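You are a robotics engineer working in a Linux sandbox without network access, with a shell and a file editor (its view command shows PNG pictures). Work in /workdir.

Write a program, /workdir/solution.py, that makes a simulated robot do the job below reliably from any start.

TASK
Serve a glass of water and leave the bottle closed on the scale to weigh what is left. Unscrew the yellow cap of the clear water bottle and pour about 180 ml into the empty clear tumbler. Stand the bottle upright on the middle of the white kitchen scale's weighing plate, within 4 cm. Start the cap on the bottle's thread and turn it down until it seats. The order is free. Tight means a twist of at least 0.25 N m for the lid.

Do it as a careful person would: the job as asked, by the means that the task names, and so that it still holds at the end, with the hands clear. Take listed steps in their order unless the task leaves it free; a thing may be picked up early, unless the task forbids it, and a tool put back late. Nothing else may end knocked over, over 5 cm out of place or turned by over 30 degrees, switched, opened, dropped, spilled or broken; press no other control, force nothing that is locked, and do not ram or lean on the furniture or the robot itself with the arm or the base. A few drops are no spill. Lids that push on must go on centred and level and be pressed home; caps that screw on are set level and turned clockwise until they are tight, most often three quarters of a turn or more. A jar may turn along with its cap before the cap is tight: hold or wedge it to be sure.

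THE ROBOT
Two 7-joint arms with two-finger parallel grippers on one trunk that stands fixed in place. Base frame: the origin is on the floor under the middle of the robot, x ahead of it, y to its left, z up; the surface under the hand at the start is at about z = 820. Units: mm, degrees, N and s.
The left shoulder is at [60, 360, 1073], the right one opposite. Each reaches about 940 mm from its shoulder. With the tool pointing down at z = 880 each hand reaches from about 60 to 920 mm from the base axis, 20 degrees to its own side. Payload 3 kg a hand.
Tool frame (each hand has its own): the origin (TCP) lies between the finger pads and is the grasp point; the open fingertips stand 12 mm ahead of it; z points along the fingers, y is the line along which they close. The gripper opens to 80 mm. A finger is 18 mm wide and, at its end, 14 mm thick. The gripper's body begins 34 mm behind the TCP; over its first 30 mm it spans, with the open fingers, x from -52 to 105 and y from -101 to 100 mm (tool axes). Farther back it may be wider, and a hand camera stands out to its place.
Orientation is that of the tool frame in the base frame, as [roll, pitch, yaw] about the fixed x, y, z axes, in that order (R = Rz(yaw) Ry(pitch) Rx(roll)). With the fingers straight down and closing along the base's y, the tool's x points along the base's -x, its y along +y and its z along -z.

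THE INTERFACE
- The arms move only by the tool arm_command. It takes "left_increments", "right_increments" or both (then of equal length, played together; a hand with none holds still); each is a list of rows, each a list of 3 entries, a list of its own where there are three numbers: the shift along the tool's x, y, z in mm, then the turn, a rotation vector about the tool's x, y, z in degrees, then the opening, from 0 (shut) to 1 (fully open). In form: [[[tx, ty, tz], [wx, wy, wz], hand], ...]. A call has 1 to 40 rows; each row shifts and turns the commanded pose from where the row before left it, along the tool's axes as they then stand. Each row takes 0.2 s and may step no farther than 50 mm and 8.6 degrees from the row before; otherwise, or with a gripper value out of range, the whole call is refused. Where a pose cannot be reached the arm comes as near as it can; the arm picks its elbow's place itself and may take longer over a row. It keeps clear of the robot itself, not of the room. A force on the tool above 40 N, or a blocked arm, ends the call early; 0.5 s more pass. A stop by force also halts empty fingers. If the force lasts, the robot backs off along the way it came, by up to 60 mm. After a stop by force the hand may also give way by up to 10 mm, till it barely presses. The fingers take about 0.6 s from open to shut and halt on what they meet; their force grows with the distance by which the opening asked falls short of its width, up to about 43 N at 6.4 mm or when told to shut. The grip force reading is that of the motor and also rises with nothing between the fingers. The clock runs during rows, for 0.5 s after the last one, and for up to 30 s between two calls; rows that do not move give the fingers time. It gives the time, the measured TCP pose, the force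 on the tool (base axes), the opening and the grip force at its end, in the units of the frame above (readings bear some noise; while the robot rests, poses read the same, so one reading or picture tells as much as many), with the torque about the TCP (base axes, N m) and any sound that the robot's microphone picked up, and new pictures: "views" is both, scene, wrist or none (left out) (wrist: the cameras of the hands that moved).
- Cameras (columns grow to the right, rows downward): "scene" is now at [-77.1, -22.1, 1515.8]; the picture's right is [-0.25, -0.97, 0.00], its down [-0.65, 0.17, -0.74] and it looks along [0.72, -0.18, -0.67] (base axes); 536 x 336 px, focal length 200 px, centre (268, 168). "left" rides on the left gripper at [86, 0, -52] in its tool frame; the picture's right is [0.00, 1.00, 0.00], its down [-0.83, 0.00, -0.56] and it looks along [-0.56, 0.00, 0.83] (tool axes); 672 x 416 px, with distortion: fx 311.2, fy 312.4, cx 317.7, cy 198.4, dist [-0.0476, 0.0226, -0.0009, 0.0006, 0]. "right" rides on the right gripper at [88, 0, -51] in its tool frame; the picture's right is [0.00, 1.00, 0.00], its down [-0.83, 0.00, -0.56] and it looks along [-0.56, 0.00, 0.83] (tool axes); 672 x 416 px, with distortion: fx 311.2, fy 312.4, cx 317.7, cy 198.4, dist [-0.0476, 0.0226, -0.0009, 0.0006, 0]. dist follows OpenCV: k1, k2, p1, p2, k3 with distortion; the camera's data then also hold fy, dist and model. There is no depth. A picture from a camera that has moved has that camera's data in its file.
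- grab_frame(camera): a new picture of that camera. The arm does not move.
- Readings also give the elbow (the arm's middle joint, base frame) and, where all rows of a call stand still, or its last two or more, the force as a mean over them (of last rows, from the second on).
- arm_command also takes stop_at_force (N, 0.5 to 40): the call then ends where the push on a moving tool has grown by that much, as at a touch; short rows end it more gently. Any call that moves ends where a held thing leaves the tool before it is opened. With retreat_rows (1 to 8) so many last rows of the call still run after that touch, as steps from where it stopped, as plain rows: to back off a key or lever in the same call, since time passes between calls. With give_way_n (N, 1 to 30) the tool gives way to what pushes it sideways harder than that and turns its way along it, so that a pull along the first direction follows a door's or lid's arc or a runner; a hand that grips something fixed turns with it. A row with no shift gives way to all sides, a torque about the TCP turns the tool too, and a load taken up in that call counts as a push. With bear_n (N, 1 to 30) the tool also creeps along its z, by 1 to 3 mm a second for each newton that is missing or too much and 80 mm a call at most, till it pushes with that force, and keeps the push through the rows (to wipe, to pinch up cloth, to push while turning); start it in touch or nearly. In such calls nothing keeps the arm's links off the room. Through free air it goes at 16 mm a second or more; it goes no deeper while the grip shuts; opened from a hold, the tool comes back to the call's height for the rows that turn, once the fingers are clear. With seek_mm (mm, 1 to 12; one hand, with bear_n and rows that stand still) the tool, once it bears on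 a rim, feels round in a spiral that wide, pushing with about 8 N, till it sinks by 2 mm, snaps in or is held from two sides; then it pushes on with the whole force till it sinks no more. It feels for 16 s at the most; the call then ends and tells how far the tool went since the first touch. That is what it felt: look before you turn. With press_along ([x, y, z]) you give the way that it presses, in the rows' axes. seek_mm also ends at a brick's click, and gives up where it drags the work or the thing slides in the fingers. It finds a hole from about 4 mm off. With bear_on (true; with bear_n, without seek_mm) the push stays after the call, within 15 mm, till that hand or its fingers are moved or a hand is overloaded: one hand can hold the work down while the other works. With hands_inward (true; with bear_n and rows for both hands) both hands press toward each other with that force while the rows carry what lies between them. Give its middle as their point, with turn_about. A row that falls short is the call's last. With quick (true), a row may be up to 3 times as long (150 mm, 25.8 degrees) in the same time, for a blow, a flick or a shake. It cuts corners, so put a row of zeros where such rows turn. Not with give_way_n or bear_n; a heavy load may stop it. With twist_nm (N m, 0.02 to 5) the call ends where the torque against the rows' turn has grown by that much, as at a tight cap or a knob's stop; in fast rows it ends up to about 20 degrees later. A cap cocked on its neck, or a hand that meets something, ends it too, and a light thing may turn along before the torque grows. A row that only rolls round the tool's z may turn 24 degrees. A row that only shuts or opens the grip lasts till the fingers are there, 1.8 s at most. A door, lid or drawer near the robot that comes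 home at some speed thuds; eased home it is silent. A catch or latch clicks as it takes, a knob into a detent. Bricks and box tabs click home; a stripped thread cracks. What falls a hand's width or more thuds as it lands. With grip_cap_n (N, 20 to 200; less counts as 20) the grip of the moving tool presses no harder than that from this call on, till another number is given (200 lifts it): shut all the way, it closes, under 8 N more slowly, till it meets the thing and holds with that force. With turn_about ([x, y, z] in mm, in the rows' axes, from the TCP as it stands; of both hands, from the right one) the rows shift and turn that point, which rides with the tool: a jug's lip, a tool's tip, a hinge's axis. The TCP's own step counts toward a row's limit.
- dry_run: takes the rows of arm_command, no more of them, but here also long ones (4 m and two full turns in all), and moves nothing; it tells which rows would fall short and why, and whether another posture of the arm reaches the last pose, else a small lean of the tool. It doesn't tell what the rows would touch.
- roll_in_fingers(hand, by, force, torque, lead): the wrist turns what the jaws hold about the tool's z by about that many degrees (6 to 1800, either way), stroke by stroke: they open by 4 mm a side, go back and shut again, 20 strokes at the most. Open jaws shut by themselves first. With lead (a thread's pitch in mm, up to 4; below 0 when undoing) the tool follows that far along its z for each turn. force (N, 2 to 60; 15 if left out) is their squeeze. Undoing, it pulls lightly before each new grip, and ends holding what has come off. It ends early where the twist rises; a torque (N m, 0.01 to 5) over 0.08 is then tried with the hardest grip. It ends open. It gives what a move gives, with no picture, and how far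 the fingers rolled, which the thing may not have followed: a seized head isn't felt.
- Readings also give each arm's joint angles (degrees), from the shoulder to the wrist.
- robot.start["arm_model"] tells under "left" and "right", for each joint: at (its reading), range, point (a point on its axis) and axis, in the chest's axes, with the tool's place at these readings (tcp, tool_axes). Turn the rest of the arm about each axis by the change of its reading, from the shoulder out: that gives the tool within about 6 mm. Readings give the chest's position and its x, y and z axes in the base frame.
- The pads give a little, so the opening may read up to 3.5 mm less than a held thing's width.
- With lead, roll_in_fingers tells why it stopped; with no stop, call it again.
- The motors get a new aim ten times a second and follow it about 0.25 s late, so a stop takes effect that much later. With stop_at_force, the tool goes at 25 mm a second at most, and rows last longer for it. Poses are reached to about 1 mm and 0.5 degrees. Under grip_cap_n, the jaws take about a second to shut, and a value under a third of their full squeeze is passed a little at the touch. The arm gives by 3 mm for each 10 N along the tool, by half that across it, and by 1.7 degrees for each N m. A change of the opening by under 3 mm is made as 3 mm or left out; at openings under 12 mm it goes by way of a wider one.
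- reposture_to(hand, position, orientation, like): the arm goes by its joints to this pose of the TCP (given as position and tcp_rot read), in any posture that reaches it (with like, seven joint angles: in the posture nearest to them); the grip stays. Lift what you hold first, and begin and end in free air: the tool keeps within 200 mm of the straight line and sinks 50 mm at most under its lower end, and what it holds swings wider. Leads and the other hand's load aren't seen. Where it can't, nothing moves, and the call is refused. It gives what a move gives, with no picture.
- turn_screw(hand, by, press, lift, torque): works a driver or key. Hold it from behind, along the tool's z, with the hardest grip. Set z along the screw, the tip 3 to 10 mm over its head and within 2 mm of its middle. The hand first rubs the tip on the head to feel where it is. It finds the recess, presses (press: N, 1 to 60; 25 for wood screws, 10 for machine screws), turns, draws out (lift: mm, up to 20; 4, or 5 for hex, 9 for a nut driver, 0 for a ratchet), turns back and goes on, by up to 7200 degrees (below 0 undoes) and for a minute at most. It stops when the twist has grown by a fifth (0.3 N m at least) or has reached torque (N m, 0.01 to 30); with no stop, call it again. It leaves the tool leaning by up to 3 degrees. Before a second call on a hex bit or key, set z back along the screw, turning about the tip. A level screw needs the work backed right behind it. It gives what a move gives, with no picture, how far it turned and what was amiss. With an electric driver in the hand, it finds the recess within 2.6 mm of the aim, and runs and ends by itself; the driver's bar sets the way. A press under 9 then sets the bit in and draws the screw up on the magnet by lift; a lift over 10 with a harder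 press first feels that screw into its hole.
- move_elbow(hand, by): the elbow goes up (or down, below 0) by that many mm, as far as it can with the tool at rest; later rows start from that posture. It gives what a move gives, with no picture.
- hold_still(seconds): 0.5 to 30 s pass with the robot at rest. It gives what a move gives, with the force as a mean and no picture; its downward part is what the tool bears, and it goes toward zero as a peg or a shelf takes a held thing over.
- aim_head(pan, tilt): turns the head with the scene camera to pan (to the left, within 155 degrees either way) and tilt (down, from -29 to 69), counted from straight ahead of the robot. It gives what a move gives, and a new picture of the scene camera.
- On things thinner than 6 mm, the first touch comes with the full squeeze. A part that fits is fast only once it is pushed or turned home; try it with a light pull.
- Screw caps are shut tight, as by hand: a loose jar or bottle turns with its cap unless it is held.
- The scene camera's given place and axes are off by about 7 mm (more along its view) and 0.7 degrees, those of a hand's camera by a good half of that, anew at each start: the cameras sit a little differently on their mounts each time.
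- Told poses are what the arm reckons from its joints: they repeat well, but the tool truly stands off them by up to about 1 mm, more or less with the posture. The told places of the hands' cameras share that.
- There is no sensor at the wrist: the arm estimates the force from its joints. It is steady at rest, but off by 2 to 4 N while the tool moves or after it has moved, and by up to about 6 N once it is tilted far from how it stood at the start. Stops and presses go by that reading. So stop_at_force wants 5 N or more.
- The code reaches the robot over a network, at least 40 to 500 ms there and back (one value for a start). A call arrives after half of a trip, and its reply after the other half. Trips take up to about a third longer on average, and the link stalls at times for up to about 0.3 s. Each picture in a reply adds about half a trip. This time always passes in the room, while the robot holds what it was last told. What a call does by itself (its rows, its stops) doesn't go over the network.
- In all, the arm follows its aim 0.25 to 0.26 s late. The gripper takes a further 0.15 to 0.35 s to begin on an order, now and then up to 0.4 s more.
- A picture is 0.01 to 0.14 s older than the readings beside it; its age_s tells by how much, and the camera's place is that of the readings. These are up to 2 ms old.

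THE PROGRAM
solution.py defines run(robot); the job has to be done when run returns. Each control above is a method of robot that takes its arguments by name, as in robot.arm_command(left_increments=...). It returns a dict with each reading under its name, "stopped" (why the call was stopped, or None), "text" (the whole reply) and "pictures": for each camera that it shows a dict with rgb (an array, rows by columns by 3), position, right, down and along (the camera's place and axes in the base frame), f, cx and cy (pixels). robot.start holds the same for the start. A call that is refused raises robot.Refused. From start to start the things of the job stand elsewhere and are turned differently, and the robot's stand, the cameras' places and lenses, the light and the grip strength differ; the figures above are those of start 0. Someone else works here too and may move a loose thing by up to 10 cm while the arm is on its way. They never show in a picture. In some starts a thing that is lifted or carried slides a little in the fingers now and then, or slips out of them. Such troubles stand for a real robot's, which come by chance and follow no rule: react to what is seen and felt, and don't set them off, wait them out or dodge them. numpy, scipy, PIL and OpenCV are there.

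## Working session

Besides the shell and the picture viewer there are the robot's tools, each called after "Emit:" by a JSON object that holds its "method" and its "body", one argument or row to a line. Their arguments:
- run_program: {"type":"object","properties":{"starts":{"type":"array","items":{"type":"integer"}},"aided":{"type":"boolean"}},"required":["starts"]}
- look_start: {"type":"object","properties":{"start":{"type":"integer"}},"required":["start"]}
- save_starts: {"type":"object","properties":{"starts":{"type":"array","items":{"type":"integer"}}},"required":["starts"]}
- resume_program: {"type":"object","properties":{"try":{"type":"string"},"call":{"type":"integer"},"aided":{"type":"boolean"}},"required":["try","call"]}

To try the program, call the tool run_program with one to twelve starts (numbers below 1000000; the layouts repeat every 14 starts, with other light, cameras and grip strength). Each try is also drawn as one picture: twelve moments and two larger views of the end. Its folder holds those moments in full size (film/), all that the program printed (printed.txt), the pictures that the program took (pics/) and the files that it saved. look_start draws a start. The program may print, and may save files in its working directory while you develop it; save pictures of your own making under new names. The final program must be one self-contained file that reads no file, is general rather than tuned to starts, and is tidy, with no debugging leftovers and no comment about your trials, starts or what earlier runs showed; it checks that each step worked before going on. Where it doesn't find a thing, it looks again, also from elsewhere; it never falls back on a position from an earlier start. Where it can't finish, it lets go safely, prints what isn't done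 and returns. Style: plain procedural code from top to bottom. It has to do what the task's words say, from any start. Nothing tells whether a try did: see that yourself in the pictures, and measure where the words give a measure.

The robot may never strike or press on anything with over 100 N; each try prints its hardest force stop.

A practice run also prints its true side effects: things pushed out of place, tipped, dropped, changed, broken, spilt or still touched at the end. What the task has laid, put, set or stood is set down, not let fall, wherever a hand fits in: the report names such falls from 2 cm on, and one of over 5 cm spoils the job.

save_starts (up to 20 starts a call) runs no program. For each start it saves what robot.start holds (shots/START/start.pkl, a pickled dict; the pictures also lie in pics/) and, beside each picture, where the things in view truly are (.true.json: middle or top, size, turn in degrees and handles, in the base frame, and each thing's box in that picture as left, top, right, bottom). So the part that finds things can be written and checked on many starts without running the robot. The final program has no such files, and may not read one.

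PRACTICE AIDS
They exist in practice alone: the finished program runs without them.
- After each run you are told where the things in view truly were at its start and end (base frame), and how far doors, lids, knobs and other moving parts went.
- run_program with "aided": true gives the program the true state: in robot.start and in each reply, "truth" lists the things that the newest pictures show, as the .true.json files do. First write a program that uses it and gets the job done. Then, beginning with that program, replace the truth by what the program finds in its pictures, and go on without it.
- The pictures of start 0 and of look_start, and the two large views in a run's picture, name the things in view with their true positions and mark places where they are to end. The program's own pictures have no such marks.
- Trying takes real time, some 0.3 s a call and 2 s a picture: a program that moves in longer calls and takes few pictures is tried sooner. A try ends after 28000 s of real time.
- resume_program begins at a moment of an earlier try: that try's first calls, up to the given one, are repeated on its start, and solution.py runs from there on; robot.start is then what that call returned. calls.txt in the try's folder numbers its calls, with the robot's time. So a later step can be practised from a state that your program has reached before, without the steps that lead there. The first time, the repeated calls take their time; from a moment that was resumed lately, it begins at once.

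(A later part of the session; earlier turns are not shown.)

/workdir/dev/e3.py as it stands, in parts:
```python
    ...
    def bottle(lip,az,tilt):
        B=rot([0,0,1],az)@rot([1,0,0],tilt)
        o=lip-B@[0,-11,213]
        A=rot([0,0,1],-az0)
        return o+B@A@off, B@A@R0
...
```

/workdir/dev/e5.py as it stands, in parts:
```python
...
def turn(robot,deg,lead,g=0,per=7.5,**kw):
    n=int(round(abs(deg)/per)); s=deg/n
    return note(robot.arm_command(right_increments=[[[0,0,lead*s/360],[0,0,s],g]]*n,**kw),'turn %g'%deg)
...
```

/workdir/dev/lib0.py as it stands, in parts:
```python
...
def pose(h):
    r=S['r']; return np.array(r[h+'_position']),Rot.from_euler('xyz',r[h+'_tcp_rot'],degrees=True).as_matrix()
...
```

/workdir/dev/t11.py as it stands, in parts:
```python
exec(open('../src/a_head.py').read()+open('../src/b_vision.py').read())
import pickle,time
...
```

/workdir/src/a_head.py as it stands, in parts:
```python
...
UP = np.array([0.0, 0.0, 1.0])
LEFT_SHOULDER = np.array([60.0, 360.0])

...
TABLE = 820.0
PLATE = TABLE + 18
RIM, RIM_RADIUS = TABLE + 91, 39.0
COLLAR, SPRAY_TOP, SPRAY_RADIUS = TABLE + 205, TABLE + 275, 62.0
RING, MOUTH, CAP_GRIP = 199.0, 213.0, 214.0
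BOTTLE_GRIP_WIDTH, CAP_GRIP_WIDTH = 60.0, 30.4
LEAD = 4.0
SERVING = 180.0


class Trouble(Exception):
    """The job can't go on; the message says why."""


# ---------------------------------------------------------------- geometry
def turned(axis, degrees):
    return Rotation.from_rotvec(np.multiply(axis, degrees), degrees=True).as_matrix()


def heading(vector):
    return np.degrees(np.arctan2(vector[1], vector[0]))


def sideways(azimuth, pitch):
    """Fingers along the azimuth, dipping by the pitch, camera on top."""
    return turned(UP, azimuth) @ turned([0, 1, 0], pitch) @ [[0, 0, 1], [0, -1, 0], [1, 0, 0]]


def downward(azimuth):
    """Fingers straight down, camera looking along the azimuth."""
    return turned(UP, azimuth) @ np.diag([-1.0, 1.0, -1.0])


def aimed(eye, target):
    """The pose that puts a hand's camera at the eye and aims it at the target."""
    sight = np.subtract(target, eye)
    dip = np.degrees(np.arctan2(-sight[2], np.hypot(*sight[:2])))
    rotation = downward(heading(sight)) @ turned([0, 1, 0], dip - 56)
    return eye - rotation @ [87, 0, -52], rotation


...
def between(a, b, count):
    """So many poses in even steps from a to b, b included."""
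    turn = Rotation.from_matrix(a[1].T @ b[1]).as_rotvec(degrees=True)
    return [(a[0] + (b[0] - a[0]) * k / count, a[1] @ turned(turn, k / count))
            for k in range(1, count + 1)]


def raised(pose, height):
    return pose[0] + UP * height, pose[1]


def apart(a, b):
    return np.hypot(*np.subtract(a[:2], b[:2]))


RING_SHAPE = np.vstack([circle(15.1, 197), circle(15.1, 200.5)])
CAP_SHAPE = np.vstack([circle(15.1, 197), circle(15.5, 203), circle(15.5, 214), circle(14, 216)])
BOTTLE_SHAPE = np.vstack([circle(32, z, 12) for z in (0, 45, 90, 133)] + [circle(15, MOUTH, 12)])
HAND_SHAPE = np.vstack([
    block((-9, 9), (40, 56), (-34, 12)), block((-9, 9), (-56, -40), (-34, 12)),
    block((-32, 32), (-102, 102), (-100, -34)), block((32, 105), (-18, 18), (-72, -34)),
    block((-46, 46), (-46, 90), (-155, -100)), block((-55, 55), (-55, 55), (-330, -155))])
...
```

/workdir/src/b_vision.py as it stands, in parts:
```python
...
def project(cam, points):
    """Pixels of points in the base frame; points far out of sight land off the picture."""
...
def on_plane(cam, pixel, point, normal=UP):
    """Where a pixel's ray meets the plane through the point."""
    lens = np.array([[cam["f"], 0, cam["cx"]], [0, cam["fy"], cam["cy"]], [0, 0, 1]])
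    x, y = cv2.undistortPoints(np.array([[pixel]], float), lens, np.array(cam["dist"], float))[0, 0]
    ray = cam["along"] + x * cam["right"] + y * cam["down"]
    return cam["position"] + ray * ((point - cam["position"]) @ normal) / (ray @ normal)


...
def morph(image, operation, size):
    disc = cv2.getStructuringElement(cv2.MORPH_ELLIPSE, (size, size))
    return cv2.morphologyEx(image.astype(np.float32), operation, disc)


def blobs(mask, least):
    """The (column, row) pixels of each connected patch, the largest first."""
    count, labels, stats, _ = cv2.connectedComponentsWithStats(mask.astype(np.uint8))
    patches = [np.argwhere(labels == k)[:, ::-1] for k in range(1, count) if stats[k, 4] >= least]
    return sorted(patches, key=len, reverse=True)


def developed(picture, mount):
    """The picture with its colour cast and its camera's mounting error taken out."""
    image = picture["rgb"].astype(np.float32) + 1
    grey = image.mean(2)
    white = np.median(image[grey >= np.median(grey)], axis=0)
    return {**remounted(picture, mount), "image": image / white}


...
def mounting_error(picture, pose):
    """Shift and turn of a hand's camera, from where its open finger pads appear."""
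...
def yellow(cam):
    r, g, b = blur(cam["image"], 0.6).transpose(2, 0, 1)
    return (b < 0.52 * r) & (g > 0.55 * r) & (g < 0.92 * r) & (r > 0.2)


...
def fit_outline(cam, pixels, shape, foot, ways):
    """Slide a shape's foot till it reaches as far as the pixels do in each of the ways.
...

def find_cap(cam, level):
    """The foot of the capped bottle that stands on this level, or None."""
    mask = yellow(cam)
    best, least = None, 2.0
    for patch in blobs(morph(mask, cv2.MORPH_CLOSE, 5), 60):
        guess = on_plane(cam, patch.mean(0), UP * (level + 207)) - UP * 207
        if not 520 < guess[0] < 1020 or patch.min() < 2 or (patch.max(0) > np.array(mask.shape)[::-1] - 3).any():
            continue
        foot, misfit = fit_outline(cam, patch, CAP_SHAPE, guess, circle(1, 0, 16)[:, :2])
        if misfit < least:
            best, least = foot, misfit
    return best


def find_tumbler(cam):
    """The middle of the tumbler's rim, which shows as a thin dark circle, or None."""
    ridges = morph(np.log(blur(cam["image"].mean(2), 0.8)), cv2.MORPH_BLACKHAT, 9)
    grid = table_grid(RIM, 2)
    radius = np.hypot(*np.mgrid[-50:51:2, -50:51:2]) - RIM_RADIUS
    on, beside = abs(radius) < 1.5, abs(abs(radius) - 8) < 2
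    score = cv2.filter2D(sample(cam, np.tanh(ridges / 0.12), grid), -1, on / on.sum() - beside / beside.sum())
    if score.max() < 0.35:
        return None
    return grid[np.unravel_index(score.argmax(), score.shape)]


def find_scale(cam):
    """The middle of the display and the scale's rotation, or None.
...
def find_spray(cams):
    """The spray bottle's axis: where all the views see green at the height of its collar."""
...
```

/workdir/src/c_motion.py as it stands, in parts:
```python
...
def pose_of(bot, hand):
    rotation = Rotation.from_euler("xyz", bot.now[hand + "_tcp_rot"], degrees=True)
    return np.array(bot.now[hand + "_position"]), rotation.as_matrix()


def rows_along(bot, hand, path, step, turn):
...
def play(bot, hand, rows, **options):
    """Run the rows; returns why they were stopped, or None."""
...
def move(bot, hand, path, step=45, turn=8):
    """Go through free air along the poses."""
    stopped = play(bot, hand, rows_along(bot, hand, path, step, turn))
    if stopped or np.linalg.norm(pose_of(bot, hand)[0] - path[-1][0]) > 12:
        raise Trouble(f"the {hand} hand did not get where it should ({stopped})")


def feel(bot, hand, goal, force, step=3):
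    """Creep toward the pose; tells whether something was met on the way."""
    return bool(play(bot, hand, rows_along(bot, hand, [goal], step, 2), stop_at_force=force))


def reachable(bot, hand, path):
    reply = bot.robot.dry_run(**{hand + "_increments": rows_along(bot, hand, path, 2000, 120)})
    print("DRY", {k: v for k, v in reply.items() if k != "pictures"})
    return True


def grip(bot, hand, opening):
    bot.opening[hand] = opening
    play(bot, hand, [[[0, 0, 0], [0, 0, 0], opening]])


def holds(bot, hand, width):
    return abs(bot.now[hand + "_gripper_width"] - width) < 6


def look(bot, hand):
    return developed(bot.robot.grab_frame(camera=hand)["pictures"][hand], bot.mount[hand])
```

View /workdir/z.png

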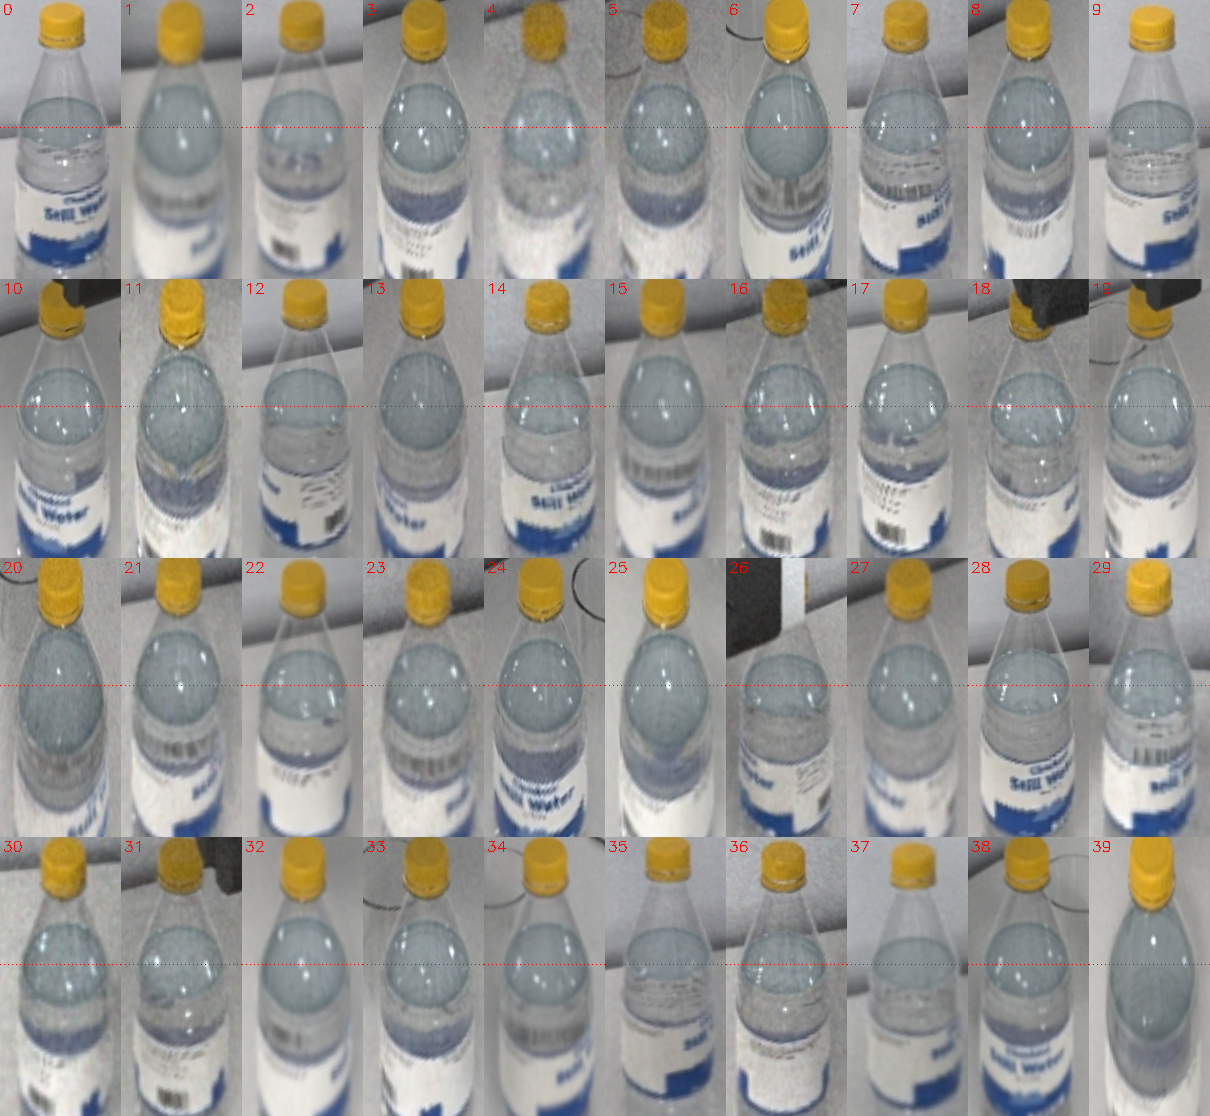

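```bash
cd /workdir/src; python3 - <<'EOF'
import re
s=open('a_head.py').read()
s=s.replace('''def sideways(azimuth, pitch):
    """Fingers along the azimuth, dipping by the pitch, camera on top."""
    return turned(UP, azimuth) @ turned([0, 1, 0], pitch) @ [[0, 0, 1], [0, -1, 0], [1, 0, 0]]
''','''def sideways(azimuth):
    """Fingers level along the azimuth, camera on top."""
    return turned(UP, azimuth) @ [[0, 0, 1], [0, -1, 0], [1, 0, 0]]
''')
s=s.replace('LEFT_SHOULDER = np.array([60.0, 360.0])','SHOULDER = {"left": np.array([60.0, 360.0, 1073.0]), "right": np.array([60.0, -360.0, 1073.0])}')
s=s.replace('''LEAD = 4.0
SERVING = 180.0
''','''LEAD = 4.0
SERVING = 180.0

# Where the left hand takes the bottle, and where it rides.
POUR_GRIP, CARRY_GRIP, TOP_GRIP = 95.0, 115.0, 209.0
CARRY_LEVEL = RIM + 22
POUR_LEVEL = TABLE + 144
''')
open('a_head.py','w').write(s)
s=open('c_motion.py').read()
s=s.replace('''    print("DRY", {k: v for k, v in reply.items() if k != "pictures"})
    return True
''','''    return "short" not in reply["text"]
''')
s=s.replace('''def grip(bot''','''def roll(bot, degrees, step=22, lead=0.0, **options):
    """Turn the right hand clockwise about its fingers, advancing by the lead each turn."""
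    count = int(np.ceil(abs(degrees) / step))
    row = [[0, 0, lead * degrees / count / 360], [0, 0, degrees / count], bot.opening["right"]]
    return play(bot, "right", [row] * count, **options)


def grip(bot''')
open('c_motion.py','w').write(s)
s=open('b_vision.py').read()
s=s.replace('''def find_cap(cam, level):
    """The foot of the capped bottle that stands on this level, or None."""''','''def find_bottle(cam, level, shape=CAP_SHAPE):
    """The foot of the bottle that stands on this level, by its yellow cap or neck ring, or None."""''')
s=s.replace('''UP * (level + 207)) - UP * 207''','''UP * level + shape.mean(0)) - shape.mean(0)''').replace('patch, CAP_SHAPE, guess','patch, shape, guess')
s=s.replace('''def find_tumbler(cam):''','''def find_ring_below(cam, foot):
    """The open bottle's foot, by the near side of its neck ring, seen past the cap in the hand."""
    ring = project(cam, RING_SHAPE + foot)
    pixels = np.argwhere(yellow(cam))[:, ::-1]
    pixels = pixels[(pixels[:, 1] < ring[:, 1].mean() + 3) & (pixels[:, 1] > ring[:, 1].min() - 25)
                    & (abs(pixels[:, 0] - ring[:, 0].mean()) < 70)]
    if len(pixels) < 60:
        return None
    a = np.radians(np.arange(-80, 81, 16))
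    foot, misfit = fit_outline(cam, pixels, RING_SHAPE, foot, np.column_stack([np.sin(a), -np.cos(a)]))
    return foot if misfit < 1.0 else None


def find_mouth(cam, pose):
    """The middle of the held bottle's mouth in the tool's frame, by its neck ring, or None."""
    for patch in blobs(morph(yellow(cam), cv2.MORPH_CLOSE, 9), 25):
        middle = (patch.min(0) + patch.max(0)) / 2
        ring = (on_plane(cam, middle, pose[0], pose[1][:, 1]) - pose[0]) @ pose[1]
        if abs(ring[0] - (RING - POUR_GRIP)) < 45 and abs(ring[2]) < 30:
            return ring + [MOUTH - RING, 0, 0]
    return None


def find_tumbler(cam):''')
open('b_vision.py','w').write(s)
EOF
cat > d_plan.py <<'EOF'
# ---------------------------------------------------------------- ways for the left hand

def beside(foot, azimuth, height, back=0):
    """The left hand's pose at a height on the bottle, drawn back from the grasp by so much."""
    rotation = sideways(azimuth)
    return foot + UP * height - rotation[:, 2] * (3 + back), rotation


def over_glass(rim, azimuth, tilt, mouth):
    """The pose that pours with the lip a little short of the glass's middle."""
    rotation = sideways(azimuth)
    place = rim - rotation @ [0, mouth[0] + 10, mouth[2]]
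    return np.array([*place[:2], POUR_LEVEL]), rotation @ turned(UP, tilt)


def clearance(bot, seen, path, shape):
    """The least gap between a shape on the left hand and the glass or the spray bottle."""
    ends = [pose_of(bot, "left"), *path]
    poses = [pose for a, b in zip(ends, path) for pose in between(a, b, 4)]
    points = np.vstack([place + shape @ rotation.T for place, rotation in poses])
    gap = np.inf
    for axis, radius, top in ((seen.glass, RIM_RADIUS + 1, RIM + 1), (seen.spray, SPRAY_RADIUS, SPRAY_TOP)):
        if axis is not None:
            out = np.stack([np.hypot(*(points - axis)[:, :2].T) - radius, points[:, 2] - top])
            gap = min(gap, (np.hypot(*np.maximum(out, 0)) + np.minimum(out.max(0), 0)).min())
    return gap


def azimuths(place):
    """Finger directions for the left hand at a place, each with its cost.

    The wrist can't point the fingers straight away from the shoulder; it works best a little
    to the left of that.
    """
    easiest = heading(place - SHOULDER["left"]) + 28
    return [(easiest + off, abs(off) / 4) for off in range(-10, 61, 5)]


def choose(bot, seen, options, shape):
    """Of the options (cost, path, result), the result of the best that is clear and in reach."""
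    gaps = [clearance(bot, seen, path, shape) for _, path, _ in options]
    for gap, (_, path, result) in sorted(zip(gaps, options), key=lambda o: o[1][0] - min(o[0], 30)):
        if gap > 3 and reachable(bot, "left", path):
            print("   CHOSE", result, round(gap, 1))
            return result
    raise Trouble("the left hand has no clear way")


def with_bottle(height):
    return np.vstack([HAND_SHAPE, (BOTTLE_SHAPE - UP * height) @ sideways(0) + [0, 0, 3]])


EOF
cat > e_steps.py <<'EOF'
# ---------------------------------------------------------------- looking around

def search(bot, find, target, what):
    """Look at a place with the right hand's camera, from one side after another."""
    for swing, distance in ((25, 260), (0, 300), (50, 280), (10, 420)):
        away = turned(UP, heading(target - SHOULDER["right"]) + swing)[:, 0]
        view = aimed(np.array([*(target - away * distance)[:2], RIM + 320]), target)
        if reachable(bot, "right", [view]):
            move(bot, "right", [view])
            found = find(look(bot, "right"))
            if found is not None:
                return found
    raise Trouble(f"the {what} is not to be seen")


def first_found(find, cams):
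    return next((found for found in map(find, cams) if found is not None), None)


def plate_middle(seen):
    display, facing = seen.scale
    return display + facing @ [103, 0, 0]


def park(bot, seen):
    """The right hand waits beside the scale, out of the left hand's way, with the display in view."""
    display = seen.scale[0]
    move(bot, "right", [aimed(display + [-30, -270, 340], display + [100, 130, 0])])


def survey(bot, seen):
    """Turn the left hand sideways and find the bottle, the glass, the scale and the spray bottle."""
    cams = [developed(bot.robot.start["pictures"][hand], bot.mount[hand]) for hand in ("right", "left")]
    move(bot, "right", [aimed(np.array([520, -130, 1280]), [800, 150, 900])])
    ready = Rotation.from_matrix(sideways(20) @ turned([0, 1, 0], -15))
    bot.now = bot.robot.reposture_to(
        hand="left", position=[560, 210, 1180], orientation=ready.as_euler("xyz", degrees=True).tolist(),
        like=[16, 39, 4, 103, -132, 58, -29])
    cams = [look(bot, "left"), look(bot, "right"), *cams]
    seen.spray = find_spray(cams[:2])
    middle = np.array([770, 0, TABLE + 60])
    for what, find in (("bottle", lambda cam: find_bottle(cam, TABLE)), ("glass", find_tumbler), ("scale", find_scale)):
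        found = first_found(find, cams)
        setattr(seen, what, search(bot, find, middle, what) if found is None else found)
    print("   SEEN", seen.bottle, seen.glass, plate_middle(seen), seen.spray)
    park(bot, seen)


# ---------------------------------------------------------------- the bottle

def take_bottle(bot, seen, grips):
    """Take the standing bottle from the side, at one of the heights; returns the height taken."""
    for _ in range(6):
        foot = seen.bottle
        azimuth, height = choose(bot, seen, [
            (cost + 15 * rank,
             [beside(foot, azimuth, 255, 70), beside(foot, azimuth, height, 60), beside(foot, azimuth, height)],
             (azimuth, height))
            for rank, height in enumerate(grips) for azimuth, cost in azimuths(foot)], HAND_SHAPE)
        for level in (255, max(height, 170)):
            move(bot, "left", [beside(seen.bottle, azimuth, level, 70)])
            cam = look(bot, "left")
            found = find_bottle(cam, foot[2], RING_SHAPE if seen.open else CAP_SHAPE)
            print("   SEEN bottle", found)
            if found is None:
                raise Trouble("the bottle is not to be seen")
            if level == 255 or apart(found, seen.bottle) > 10:
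                seen.bottle = found
            if apart(found, foot) > 15:
                break
        else:
            move(bot, "left", [beside(seen.bottle, azimuth, height, 60)], step=30)
            move(bot, "left", [beside(seen.bottle, azimuth, height)], step=20)
            grip(bot, "left", 0)
            if holds(bot, "left", CAP_GRIP_WIDTH if height == TOP_GRIP else BOTTLE_GRIP_WIDTH):
                return height
            grip(bot, "left", 1)
            move(bot, "left", [beside(seen.bottle, azimuth, height, 60)], step=20)
        move(bot, "left", [beside(foot, azimuth, 255, 70)])
    raise Trouble("the bottle could not be taken")


def lift_bottle(bot, seen):
    start = pose_of(bot, "left")
    move(bot, "left", [raised(start, 12)], step=6)
    move(bot, "left", [raised(start, CARRY_LEVEL - seen.bottle[2])], step=25)


def stand_on_scale(bot, seen, height):
    """Set the held bottle down on the plate's middle, let go and draw back to see the display."""
    for _ in range(3):
        middle = plate_middle(seen)
        nearer = turned(UP, heading(SHOULDER["left"] - middle))[:, 0]
        foot, azimuth = choose(bot, seen, [
            (cost + off, [beside(foot, azimuth, height + CARRY_LEVEL - PLATE), beside(foot, azimuth, height),
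                          beside(foot, azimuth, height, 60), beside(foot, azimuth, 155, 180)], (foot, azimuth))
            for off in (0, 20) for foot in [middle + nearer * off] for azimuth, cost in azimuths(foot)],
            with_bottle(height))
        move(bot, "left", [beside(foot, azimuth, height + CARRY_LEVEL - PLATE)], step=35)
        seen.scale = find_scale(look(bot, "right")) or seen.scale
        print("   SEEN plate", plate_middle(seen))
        if apart(plate_middle(seen), middle) < 10:
            break
    move(bot, "left", [beside(foot, azimuth, height + 20)], step=25)
    if not feel(bot, "left", beside(foot, azimuth, height - 8), 5):
        raise Trouble("the bottle did not meet the plate")
    seen.bottle = foot
    let_go_of_bottle(bot, seen)


def let_go_of_bottle(bot, seen):
    grip(bot, "left", 1)
    place, rotation = pose_of(bot, "left")
    move(bot, "left", [(place - rotation[:, 2] * 60, rotation),
                       beside(seen.bottle, heading(rotation[:, 2]), 155, 180)], step=30)


def weigh(bot, seen):
    cam = look(bot, "left")
    print("   SEEN bottle", find_bottle(cam, PLATE, RING_SHAPE if seen.open else CAP_SHAPE))
    return 0


# ---------------------------------------------------------------- the cap

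def centre_over(bot, seen, find, azimuth, by):
    """Hover over the neck and measure it from two opposite sides, so that camera errors cancel."""
    for _ in range(3):
        move(bot, "right", [(seen.bottle + UP * (CAP_GRIP + 43), downward(azimuth))])
        first = find(look(bot, "right"))
        roll(bot, by)
        second = find(look(bot, "right"))
        print("   SEEN neck", first, second)
        if first is not None and second is not None and apart(first, second) < 8:
            seen.bottle = (first + second) / 2
            return seen.bottle + UP * CAP_GRIP, downward(azimuth - by)
        roll(bot, -by)
        azimuth += 10 * np.sign(by)
    raise Trouble("the bottle's neck is not to be seen")


def fresh_grip(bot, by):
    grip(bot, "right", 0.6)
    roll(bot, by)
    grip(bot, "right", 0)


def unscrew(bot, seen):
    """Turn the cap off and keep it in the right hand; returns the hand's height on the seated cap."""
    seat = centre_over(bot, seen, lambda cam: find_bottle(cam, PLATE), 85, 180)
    bot.opening["right"] = 0.6
    move(bot, "right", [raised(seat, 20)])
    move(bot, "right", [seat], step=10)
    grip(bot, "right", 0)
    seated = pose_of(bot, "right")[0][2]
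    for _ in range(4):
        if not holds(bot, "right", CAP_GRIP_WIDTH):
            raise Trouble("the cap is not in the fingers")
        roll(bot, -30, step=5, lead=LEAD)
        roll(bot, -270, step=12, lead=LEAD)
        loose = pose_of(bot, "right")
        if not feel(bot, "right", raised(loose, 14), 8):
            move(bot, "right", [raised(seat, 43)[:1] + loose[1:]])
            seen.open = True
            roll(bot, 130)
            return seated
        move(bot, "right", [loose])
        fresh_grip(bot, 300)
    raise Trouble("the cap does not come off")


def screw_on(bot, seen, seated):
    seat = centre_over(bot, seen, lambda cam: find_ring_below(cam, seen.bottle), 28, -180)
    move(bot, "right", [raised(seat, 16)])
    feel(bot, "right", raised(seat, -3), 6, step=2)
    print("   TOUCH", pose_of(bot, "right")[0][2] - seated)
    play(bot, "right", [[[0, 0, 0.5], [0, 0, 0], 0]])
    stopped = roll(bot, 200, step=8, lead=LEAD, twist_nm=0.5) or roll(bot, 100, step=3, lead=LEAD / 2, twist_nm=0.55)
    print("   SEAT", pose_of(bot, "right")[0][2] - seated)
    if not stopped:
        fresh_grip(bot, -180)
        roll(bot, 120, step=3, twist_nm=0.55)
    grip(bot, "right", 0.6)
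    move(bot, "right", [raised(pose_of(bot, "right"), 45)], step=20)
    seen.open = False
    roll(bot, -140)


# ---------------------------------------------------------------- the water

def pour(bot, seen, first, last):
    """Tilt the bottle over the glass, slowly from the first tilt to the last, and let it run out."""
    mouth = np.array([MOUTH - POUR_GRIP, 0, 3])
    high = CARRY_LEVEL + POUR_GRIP - POUR_LEVEL
    for _ in range(4):
        rim = seen.glass
        azimuth = choose(bot, seen, [
            (cost, [raised(over_glass(rim, azimuth, 0, mouth), high), raised(over_glass(rim, azimuth, 40, mouth), high),
                    over_glass(rim, azimuth, first - 8, mouth), over_glass(rim, azimuth, last, mouth)], azimuth)
            for azimuth, cost in azimuths(rim + [0, 128, 0])], with_bottle(POUR_GRIP))
        upper = [raised(over_glass(rim, azimuth, tilt, mouth), high) for tilt in (0, 40)]
        move(bot, "left", upper[:1], step=30)
        seen.glass = search(bot, find_tumbler, rim, "glass")
        print("   SEEN glass", seen.glass)
        if apart(seen.glass, rim) > 15:
            park(bot, seen)
            continue
        move(bot, "left", [upper[1], over_glass(seen.glass, azimuth, first - 8, mouth)], step=15, turn=5)
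        cam = look(bot, "right")
        print("   SEEN glass", find_tumbler(cam), "mouth", find_mouth(cam, pose_of(bot, "left")))
        break
    move(bot, "left", [over_glass(seen.glass, azimuth, first, mouth)], turn=2)
    rows = rows_along(bot, "left", [over_glass(seen.glass, azimuth, last, mouth)], 5, 0.4)
    play(bot, "left", rows + [[[0, 0, 0], [0, 0, 0], 0]] * 15)
    print("   TILT", np.degrees(np.arccos(pose_of(bot, "left")[1][2, 0])).round(2), "asked", last)
    move(bot, "left", [over_glass(seen.glass, azimuth, first - 8, mouth), *upper[::-1]], step=15, turn=5)
    park(bot, seen)


EOF
cat > ../dev/e7.py <<'EOF'
def run(robot):
    bot = SimpleNamespace(robot=robot, now=robot.start, opening={"left": 1, "right": 1}, mount={})
    for hand in ("left", "right"):
        bot.mount[hand] = mounting_error(robot.start["pictures"][hand], pose_of(bot, hand))
    seen = SimpleNamespace(bottle=None, glass=None, scale=None, spray=None, open=False)
    survey(bot, seen)
    height = take_bottle(bot, seen, (CARRY_GRIP, TOP_GRIP))
    lift_bottle(bot, seen)
    stand_on_scale(bot, seen, height)
    weigh(bot, seen)
    take_bottle(bot, seen, (POUR_GRIP,))
    seated = unscrew(bot, seen)
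    park(bot, seen)
    first = 74
    for last in (79, 82, 84.5, 86.5, 88.5, 90.5):
        lift_bottle(bot, seen)
        pour(bot, seen, first, last)
        first = last - 2
        stand_on_scale(bot, seen, POUR_GRIP)
        weigh(bot, seen)
        take_bottle(bot, seen, (POUR_GRIP,))
    screw_on(bot, seen, seated)
    park(bot, seen)
    let_go_of_bottle(bot, seen)
    weigh(bot, seen)
EOF
cd ..; cat src/[a-e]_*.py dev/e7.py dev/wrap.py > solution.py; python3 -c "
exec(open('solution.py').read())
print(sideways(20) @ turned([0, 1, 0], -15)); print(with_bottle(95)[-60::12]); print(len(HAND_SHAPE))"
```

```text
[[ 0.2  0.3  0.9]
 [ 0.1 -0.9  0.3]
 [ 1.   0.  -0.3]]
[[-95.   0.  35.]
 [-50.   0.  35.]
 [ -5.   0.  35.]
 [ 38.   0.  35.]
 [118.   0.  18.]]
1059
```

Emit:
{"method": "run_program", "body": {
  "starts": [22],
  "aided": true
}}

```text
start 22: the program crashed; ended at 78 s after 52 calls; force stops 0; side effects: water is still touched; water/cap is still touched; picture: runs/009_start22/film.png
truly, at the start (base frame, mm): water bottle middle [789.0, 122.0, 926.0], turned 20.0 degrees; tumbler middle [648.0, -13.0, 866.0], turned -97.0 degrees; kitchen scale pan top [747.0, -180.0, 838.0], turned -90.0 degrees; kitchen scale tare button middle [643.0, -235.0, 839.0], slid to -0.0 (shut 0.0, open 2.0); kitchen scale middle [729.0, -180.0, 829.0], turned -90.0 degrees; lid middle [789.0, 122.0, 1030.0], turned 20.0 degrees
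truly, at the end (base frame, mm): water bottle middle [741.0, -166.0, 945.0], turned 5.0 degrees; tumbler middle [648.0, -13.0, 866.0], turned -97.0 degrees; kitchen scale pan top [747.0, -180.0, 838.0], turned -90.0 degrees; lid middle [645.0, -357.0, 1147.0], turned 172.0 degrees; kitchen scale middle [729.0, -180.0, 829.0], turned -90.0 degrees; kitchen scale tare button middle [643.0, -235.0, 839.0], slid to -0.0 (shut 0.0, open 2.0); top chest drawer middle [718.0, 100.0, 696.0], slid to 0.0 (shut 0.0, open 343.0)
truly, parts that move: kitchen scale tare button slides from 0 (shut) to 2 (open) mm: -0 at the start, -0 to -0 on the way, -0 at the end; spray bottle trigger turns from 0 (shut) to 20 (open) degrees: -0 at the start, -0 to -0 on the way, -0 at the end; top chest drawer slides from 0 (shut) to 343 (open) mm: 0 at the start, 0 to 0 on the way, 0 at the end
8 1053.1] e[-179.9 0.1 114.9] F[0.5 1.2 -0.2] M[-0.21 0.13 0.07] g[57.9 30.6] q7 74.9
      TRUE water bottle [741.0, -166.0, 944.0] 4.0 0
      TRUE lid [741.0, -166.0, 1048.0] 31.0 0
 46 arm R 23  t66.5 w92 p[741.5 -165.6 1055.8] e[179.9 0.0 24.9] F[0.6 2.3 0.7] M[-0.25 0.11 0.07] g[57.9 30.6] q7 -183.5
      TRUE lid [741.0, -166.0, 1051.0] -59.0 0
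 47 arm R 5 {'stop_at_force': 8} t68.4 w95 p[741.4 -165.9 1069.6] e[179.9 -0.1 24.8] F[-0.9 0.4 -1.4] M[-0.03 0.0 0.04] g[57.9 30.6] q7 -183.6
      TRUE lid [741.0, -166.0, 1065.0] -59.0 0
 48 arm R 1  t69.4 w97 p[740.8 -164.3 1094.5] e[179.9 0.0 24.8] F[0.4 0.0 -0.5] M[-0.08 0.07 -0.05] g[57.9 30.6] q7 -183.6
      TRUE lid [741.0, -164.0, 1090.0] -59.0 0
 49 arm R 6  t71.6 w102 p[741.3 -165.1 1094.8] e[-179.8 -0.2 -104.7] F[-0.1 1.4 -0.4] M[-0.01 -0.01 0.02] g[57.9 30.6] q7 -59.4
      TRUE lid [741.0, -165.0, 1090.0] 171.0 0
 50 arm R 6  t74.4 w108 p[643.8 -358.7 1153.3] e[179.9 17.1 -108.3] F[1.0 1.4 0.0] M[-0.12 0.23 0.16] g[57.9 30.4] q7 -82.5
      TRUE lid [644.0, -357.0, 1148.0] 172.0 17
 51 arm L 2  t75.6 w110 p[737.9 -167.2 943.6] e[-150.4 -89.9 -9.5] F[-0.5 1.7 -5.8] M[-0.39 0.21 -0.32] g[57.9 30.4] q7 -59.0
      TRUE water bottle [742.0, -166.0, 955.0] 5.0 0
      TRUE lid [645.0, -357.0, 1147.0] 172.0 17
 52 arm L 4  t78.2 w117 p[737.4 -167.3 1031.4] e[45.0 -89.8 155.1] F[0.0 3.3 -0.8] M[-0.35 0.34 -0.37] g[25.1 30.4] q7 -63.0
      STOP stopped in row 4 (left hand): the held thing left the tool; the commanded pose is now the measured one
      TRUE water bottle [741.0, -166.0, 945.0] 5.0 0
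Traceback (most recent call last):
  File "solution.py", line 682, in run
    _run(Logged(robot))
    ~~~~^^^^^^^^^^^^^^^
  File "solution.py", line 636, in run
    lift_bottle(bot, seen)
    ~~~~~~~~~~~^^^^^^^^^^^
  File "solution.py", line 487, in lift_bottle
    move(bot, "left", [raised(start, CARRY_LEVEL - seen.bottle[2])], step=25)
    ~~~~^^^^^^^^^^^^^^^^^^^^^^^^^^^^^^^^^^^^^^^^^^^^^^^^^^^^^^^^^^^^^^^^^^^^^
  File "solution.py", line 317, in move
    raise Trouble(f"the {hand} hand did not get where it should ({stopped})")
<run_path>.Trouble: the left hand did not get where it should (stopped in row 4 (left hand): the held thing left the tool; the commanded pose is now the measured one)
```

```bash
ls /workdir/runs
```

```text
002_start0
003_start0
004_start0
005_start0
007_start0
008_start1
008_start12
009_start22
```

```bash
cd /workdir; cut -c1-230 runs/009_start22/printed.txt | grep -v "every row" | head -130
```

```text
      TRUE water bottle [789.0, 122.0, 926.0] 20.0 0
      TRUE tumbler [648.0, -13.0, 866.0] -97.0 0
      TRUE kitchen scale pan [747.0, -180.0, 838.0] -90.0 None
      TRUE lid [789.0, 122.0, 1030.0] 20.0 0
  1 arm R 6  t2.1 w1 p[587.8 -61.5 1246.8] e[180.0 12.2 -134.9] F[0.2 0.6 -1.2] M[0.08 0.15 0.08] g[80.1 80.1] q7 -17.3
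  2 reposture_to L   t5.5 w4 p[559.7 209.4 1179.9] e[-179.0 -75.1 18.9] F[-0.8 1.9 1.3] M[-0.39 0.44 -0.18] g[80.1 80.1] q7 -61.9
      TRUE sponge [679.0, 320.0, 836.0] None None
  3 grab_frame L  
  4 grab_frame R  
   SEEN [787.6 126.8 820. ] [646. -16. 911.] [ 742.5 -180.7  838. ] [ 842.  442. 1025.]
  5 arm R 8  t9.9 w10 p[640.6 -358.6 1154.7] e[179.9 16.8 -107.8] F[0.5 2.1 -0.1] M[-0.11 0.13 0.21] g[80.1 80.1] q7 -82.8
  6 dry_run L 3 
   CHOSE (np.float64(10.230363394759046), 209.0) 65.4
  7 arm L 5  t12.2 w12 p[715.1 114.4 1075.5] e[88.2 -89.8 102.2] F[-1.5 2.3 1.1] M[-0.37 0.5 -0.24] g[80.1 80.1] q7 -33.2
      TRUE spray bottle [849.0, 440.0, 955.0] -120.0 0
  8 grab_frame L  
   SEEN bottle [787.3 125.1 820. ]
  9 arm L 2  t14.0 w14 p[715.7 112.0 1029.3] e[-150.8 -90.0 -18.9] F[-0.8 1.8 0.9] M[-0.52 0.56 -0.3] g[80.1 80.1] q7 -29.4
 10 grab_frame L  
   SEEN bottle [786.1 125.1 820. ]
 11 arm L 1  t15.5 w16 p[725.2 113.4 1028.4] e[63.5 -90.0 126.8] F[-0.9 1.3 0.2] M[-0.56 0.37 -0.25] g[80.1 80.1] q7 -29.6
 12 arm L 4  t17.2 w17 p[785.5 124.6 1028.6] e[152.2 -90.0 37.7] F[-1.0 1.4 0.1] M[-0.47 0.45 -0.07] g[80.1 80.1] q7 -30.6
 13 arm L 1  t18.8 w19 p[785.4 125.1 1028.7] e[77.8 -90.0 112.2] F[-0.7 1.2 0.1] M[-0.47 0.38 -0.01] g[30.6 80.1] q7 -30.6
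      TRUE water bottle [789.0, 124.0, 927.0] 20.0 1
      TRUE lid [788.0, 126.0, 1030.0] 20.0 1
 14 arm L 2  t20.0 w21 p[785.0 125.0 1040.4] e[179.9 -90.0 10.0] F[-0.3 1.8 -4.8] M[-0.58 0.13 -0.31] g[30.4 80.1] q7 -31.5
      TRUE water bottle [788.0, 125.0, 938.0] 20.0 0
      TRUE lid [788.0, 125.0, 1042.0] 20.0 0
 15 arm L 5  t21.9 w24 p[785.7 124.7 1141.6] e[0.2 -90.0 -170.3] F[-0.6 1.2 -5.3] M[-0.42 0.21 -0.31] g[30.4 80.1] q7 -41.0
      TRUE water bottle [789.0, 125.0, 1040.0] 19.0 0
      TRUE lid [789.0, 125.0, 1143.0] 19.0 0
 16 dry_run L 4 
      TRUE lid [789.0, 125.0, 1144.0] 19.0 0
   CHOSE (array([ 742.5, -180.7,  838. ]), np.float64(-10.385738863965123)) 52.7
 17 arm L 9  t24.8 w30 p[740.9 -179.8 1141.6] e[179.5 -90.0 -9.5] F[-0.4 2.4 -3.8] M[-0.42 0.4 -0.15] g[30.6 80.1] q7 -54.8
      TRUE water bottle [744.0, -177.0, 1040.0] 0.0 2
      TRUE lid [744.0, -180.0, 1143.0] 0.0 2
 18 grab_frame R  
   SEEN plate [ 747.5 -183.4  838. ]
 19 arm L 3  t27.0 w36 p[738.8 -180.5 1067.6] e[161.1 -89.9 8.4] F[-2.1 1.3 -3.9] M[-0.34 0.46 -0.18] g[30.6 80.1] q7 -46.6
      TRUE water bottle [742.0, -177.0, 966.0] 0.0 2
      TRUE lid [742.0, -181.0, 1069.0] 0.0 2
 20 arm L 10 {'stop_at_force': 5} t29.7 w40 p[740.2 -180.0 1047.4] e[172.8 -89.6 -3.4] F[-0.1 1.6 -0.9] M[-0.47 0.77 -0.15] g[30.8 80.1] q7 -44.9
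      STOP stopped in row 9 (left hand): the force on the tool changed by as much as was asked; the commanded pose now lies on the row's line, as far along as th
      TRUE water bottle [742.0, -175.0, 946.0] 0.0 3
      TRUE lid [743.0, -181.0, 1049.0] 0.0 3
 21 arm L 1  t31.4 w42 p[740.5 -179.9 1047.3] e[-78.5 -89.9 -112.1] F[0.4 1.5 1.2] M[-0.31 0.51 -0.2] g[80.1 80.1] q7 -44.7
      TRUE water bottle [743.0, -169.0, 944.0] 0.0 0
      TRUE lid [743.0, -169.0, 1048.0] 0.0 0
 22 arm L 7  t33.7 w44 p[562.0 -147.4 993.2] e[-67.6 -89.9 -123.0] F[-1.4 1.1 0.3] M[-0.32 0.5 -0.24] g[80.1 80.1] q7 -31.5
 23 grab_frame L  
   SEEN bottle [ 737.1 -163.5  838. ]
 24 dry_run L 3 
   CHOSE (np.float64(4.614261136034877), 95.0) 29.9
 25 arm L 4  t36.2 w46 p[670.3 -186.0 1093.1] e[-156.2 -89.7 -18.7] F[-1.5 2.5 -0.5] M[-0.52 0.44 -0.3] g[80.1 80.1] q7 -55.9
 26 grab_frame L  
   SEEN bottle [ 740.7 -165.9  838. ]
 27 arm L 2  t38.0 w48 p[667.9 -173.0 1007.8] e[44.3 -89.6 140.0] F[0.5 1.4 0.2] M[-0.52 0.34 -0.22] g[80.1 80.1] q7 -46.1
 28 grab_frame L  
   SEEN bottle [ 739.4 -165.6  838. ]
 29 arm L 2  t39.7 w50 p[669.7 -186.2 1092.5] e[-176.0 -89.8 0.4] F[-1.4 1.7 -0.1] M[-0.35 0.31 -0.12] g[80.1 80.1] q7 -55.5
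 30 dry_run L 3 
   CHOSE (np.float64(20.309977368115362), 95.0) 31.5
 31 arm L 2  t41.5 w51 p[672.8 -191.1 1093.7] e[56.3 -89.8 144.1] F[-0.2 1.2 -0.4] M[-0.49 0.38 -0.28] g[80.1 80.1] q7 -64.4
 32 grab_frame L  
   SEEN bottle [ 740.6 -166.2  838. ]
 33 arm L 2  t43.5 w53 p[671.9 -191.8 1007.5] e[-96.2 -89.9 -63.4] F[-1.7 1.7 0.0] M[-0.52 0.31 -0.26] g[80.1 80.1] q7 -58.6
 34 grab_frame L  
   SEEN bottle [ 739.  -166.7  838. ]
 35 arm L 3  t45.4 w55 p[681.7 -187.5 933.7] e[93.9 -90.0 106.6] F[-0.5 1.6 0.7] M[-0.28 0.48 -0.15] g[80.1 80.1] q7 -55.1
 36 arm L 3  t46.9 w55 p[737.3 -166.9 932.3] e[-123.0 -89.7 -36.8] F[-1.2 1.7 0.5] M[-0.35 0.3 -0.27] g[80.1 80.1] q7 -58.7
 37 arm L 1  t48.8 w58 p[737.5 -167.3 933.0] e[-135.9 -90.0 -24.0] F[-1.3 2.3 1.4] M[-0.56 0.48 -0.26] g[58.3 80.1] q7 -58.6
      TRUE water bottle [741.0, -166.0, 944.0] 1.0 0
      TRUE lid [741.0, -166.0, 1048.0] 1.0 0
 38 arm R 6  t51.0 w61 p[740.3 -165.3 1094.7] e[180.0 -0.1 -95.0] F[0.2 1.7 0.3] M[-0.19 0.01 0.08] g[58.3 80.1] q7 -69.2
      TRUE water bottle [741.0, -166.0, 945.0] 1.0 0
 39 grab_frame R  
      TRUE water bottle [741.0, -166.0, 944.0] 1.0 0
 40 arm R 9  t54.2 w67 p[740.6 -166.4 1095.2] e[180.0 -0.1 84.6] F[-0.6 2.3 -0.8] M[-0.23 0.1 0.13] g[58.3 80.1] q7 104.0
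 41 grab_frame R  
   SEEN neck [ 741.6 -164.7  838. ] [ 740.7 -165.7  838. ]
 42 arm R 1  t56.4 w71 p[741.1 -164.4 1071.4] e[-179.9 0.0 85.5] F[-0.1 0.4 0.0] M[0.01 0.14 0.1] g[58.3 48.0] q7 103.1
 43 arm R 2  t57.6 w73 p[741.1 -165.9 1052.4] e[-179.9 0.0 85.0] F[0.6 1.3 1.3] M[-0.03 0.14 0.06] g[58.3 48.0] q7 103.2
 44 arm R 1  t59.1 w75 p[741.3 -166.1 1052.8] e[-179.9 0.0 85.0] F[1.1 1.4 0.8] M[-0.06 0.18 0.08] g[58.3 30.6] q7 103.2
 45 arm R 6  t61.1 w79 p[741.2 -165.8 1053.1] e[-179.9 0.1 114.9] F[0.5 1.2 -0.2] M[-0.21 0.13 0.07] g[57.9 30.6] q7 74.9
      TRUE water bottle [741.0, -166.0, 944.0] 4.0 0
      TRUE lid [741.0, -166.0, 1048.0] 31.0 0
 46 arm R 23  t66.5 w92 p[741.5 -165.6 1055.8] e[179.9 0.0 24.9] F[0.6 2.3 0.7] M[-0.25 0.11 0.07] g[57.9 30.6] q7 -183.5
      TRUE lid [741.0, -166.0, 1051.0] -59.0 0
 47 arm R 5 {'stop_at_force': 8} t68.4 w95 p[741.4 -165.9 1069.6] e[179.9 -0.1 24.8] F[-0.9 0.4 -1.4] M[-0.03 0.0 0.04] g[57.9 30.6] q7 -183.6
      TRUE lid [741.0, -166.0, 1065.0] -59.0 0
 48 arm R 1  t69.4 w97 p[740.8 -164.3 1094.5] e[179.9 0.0 24.8] F[0.4 0.0 -0.5] M[-0.08 0.07 -0.05] g[57.9 30.6] q7 -183.6
      TRUE lid [741.0, -164.0, 1090.0] -59.0 0
 49 arm R 6  t71.6 w102 p[741.3 -165.1 1094.8] e[-179.8 -0.2 -104.7] F[-0.1 1.4 -0.4] M[-0.01 -0.01 0.02] g[57.9 30.6] q7 -59.4
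      TRUE lid [741.0, -165.0, 1090.0] 171.0 0
 50 arm R 6  t74.4 w108 p[643.8 -358.7 1153.3] e[179.9 17.1 -108.3] F[1.0 1.4 0.0] M[-0.12 0.23 0.16] g[57.9 30.4] q7 -82.5
      TRUE lid [644.0, -357.0, 1148.0] 172.0 17
 51 arm L 2  t75.6 w110 p[737.9 -167.2 943.6] e[-150.4 -89.9 -9.5] F[-0.5 1.7 -5.8] M[-0.39 0.21 -0.32] g[57.9 30.4] q7 -59.0
      TRUE water bottle [742.0, -166.0, 955.0] 5.0 0
      TRUE lid [645.0, -357.0, 1147.0] 172.0 17
 52 arm L 4  t78.2 w117 p[737.4 -167.3 1031.4] e[45.0 -89.8 155.1] F[0.0 3.3 -0.8] M[-0.35 0.34 -0.37] g[25.1 30.4] q7 -63.0
      STOP stopped in row 4 (left hand): the held thing left the tool; the commanded pose is now the measured one
      TRUE water bottle [741.0, -166.0, 945.0] 5.0 0
Traceback (most recent call last):
  File "solution.py", line 682, in run
    _run(Logged(robot))
    ~~~~^^^^^^^^^^^^^^^
  File "solution.py", line 636, in run
    lift_bottle(bot, seen)
    ~~~~~~~~~~~^^^^^^^^^^^
  File "solution.py", line 487, in lift_bottle
    move(bot, "left", [raised(start, CARRY_LEVEL - seen.bottle[2])], step=25)
    ~~~~^^^^^^^^^^^^^^^^^^^^^^^^^^^^^^^^^^^^^^^^^^^^^^^^^^^^^^^^^^^^^^^^^^^^^
  File "solution.py", line 317, in move
    raise Trouble(f"the {hand} hand did not get where it should ({stopped})")
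<run_path>.Trouble: the left hand did not get where it should (stopped in row 4 (left hand): the held thing left the tool; the commanded pose is now the measured one)
```

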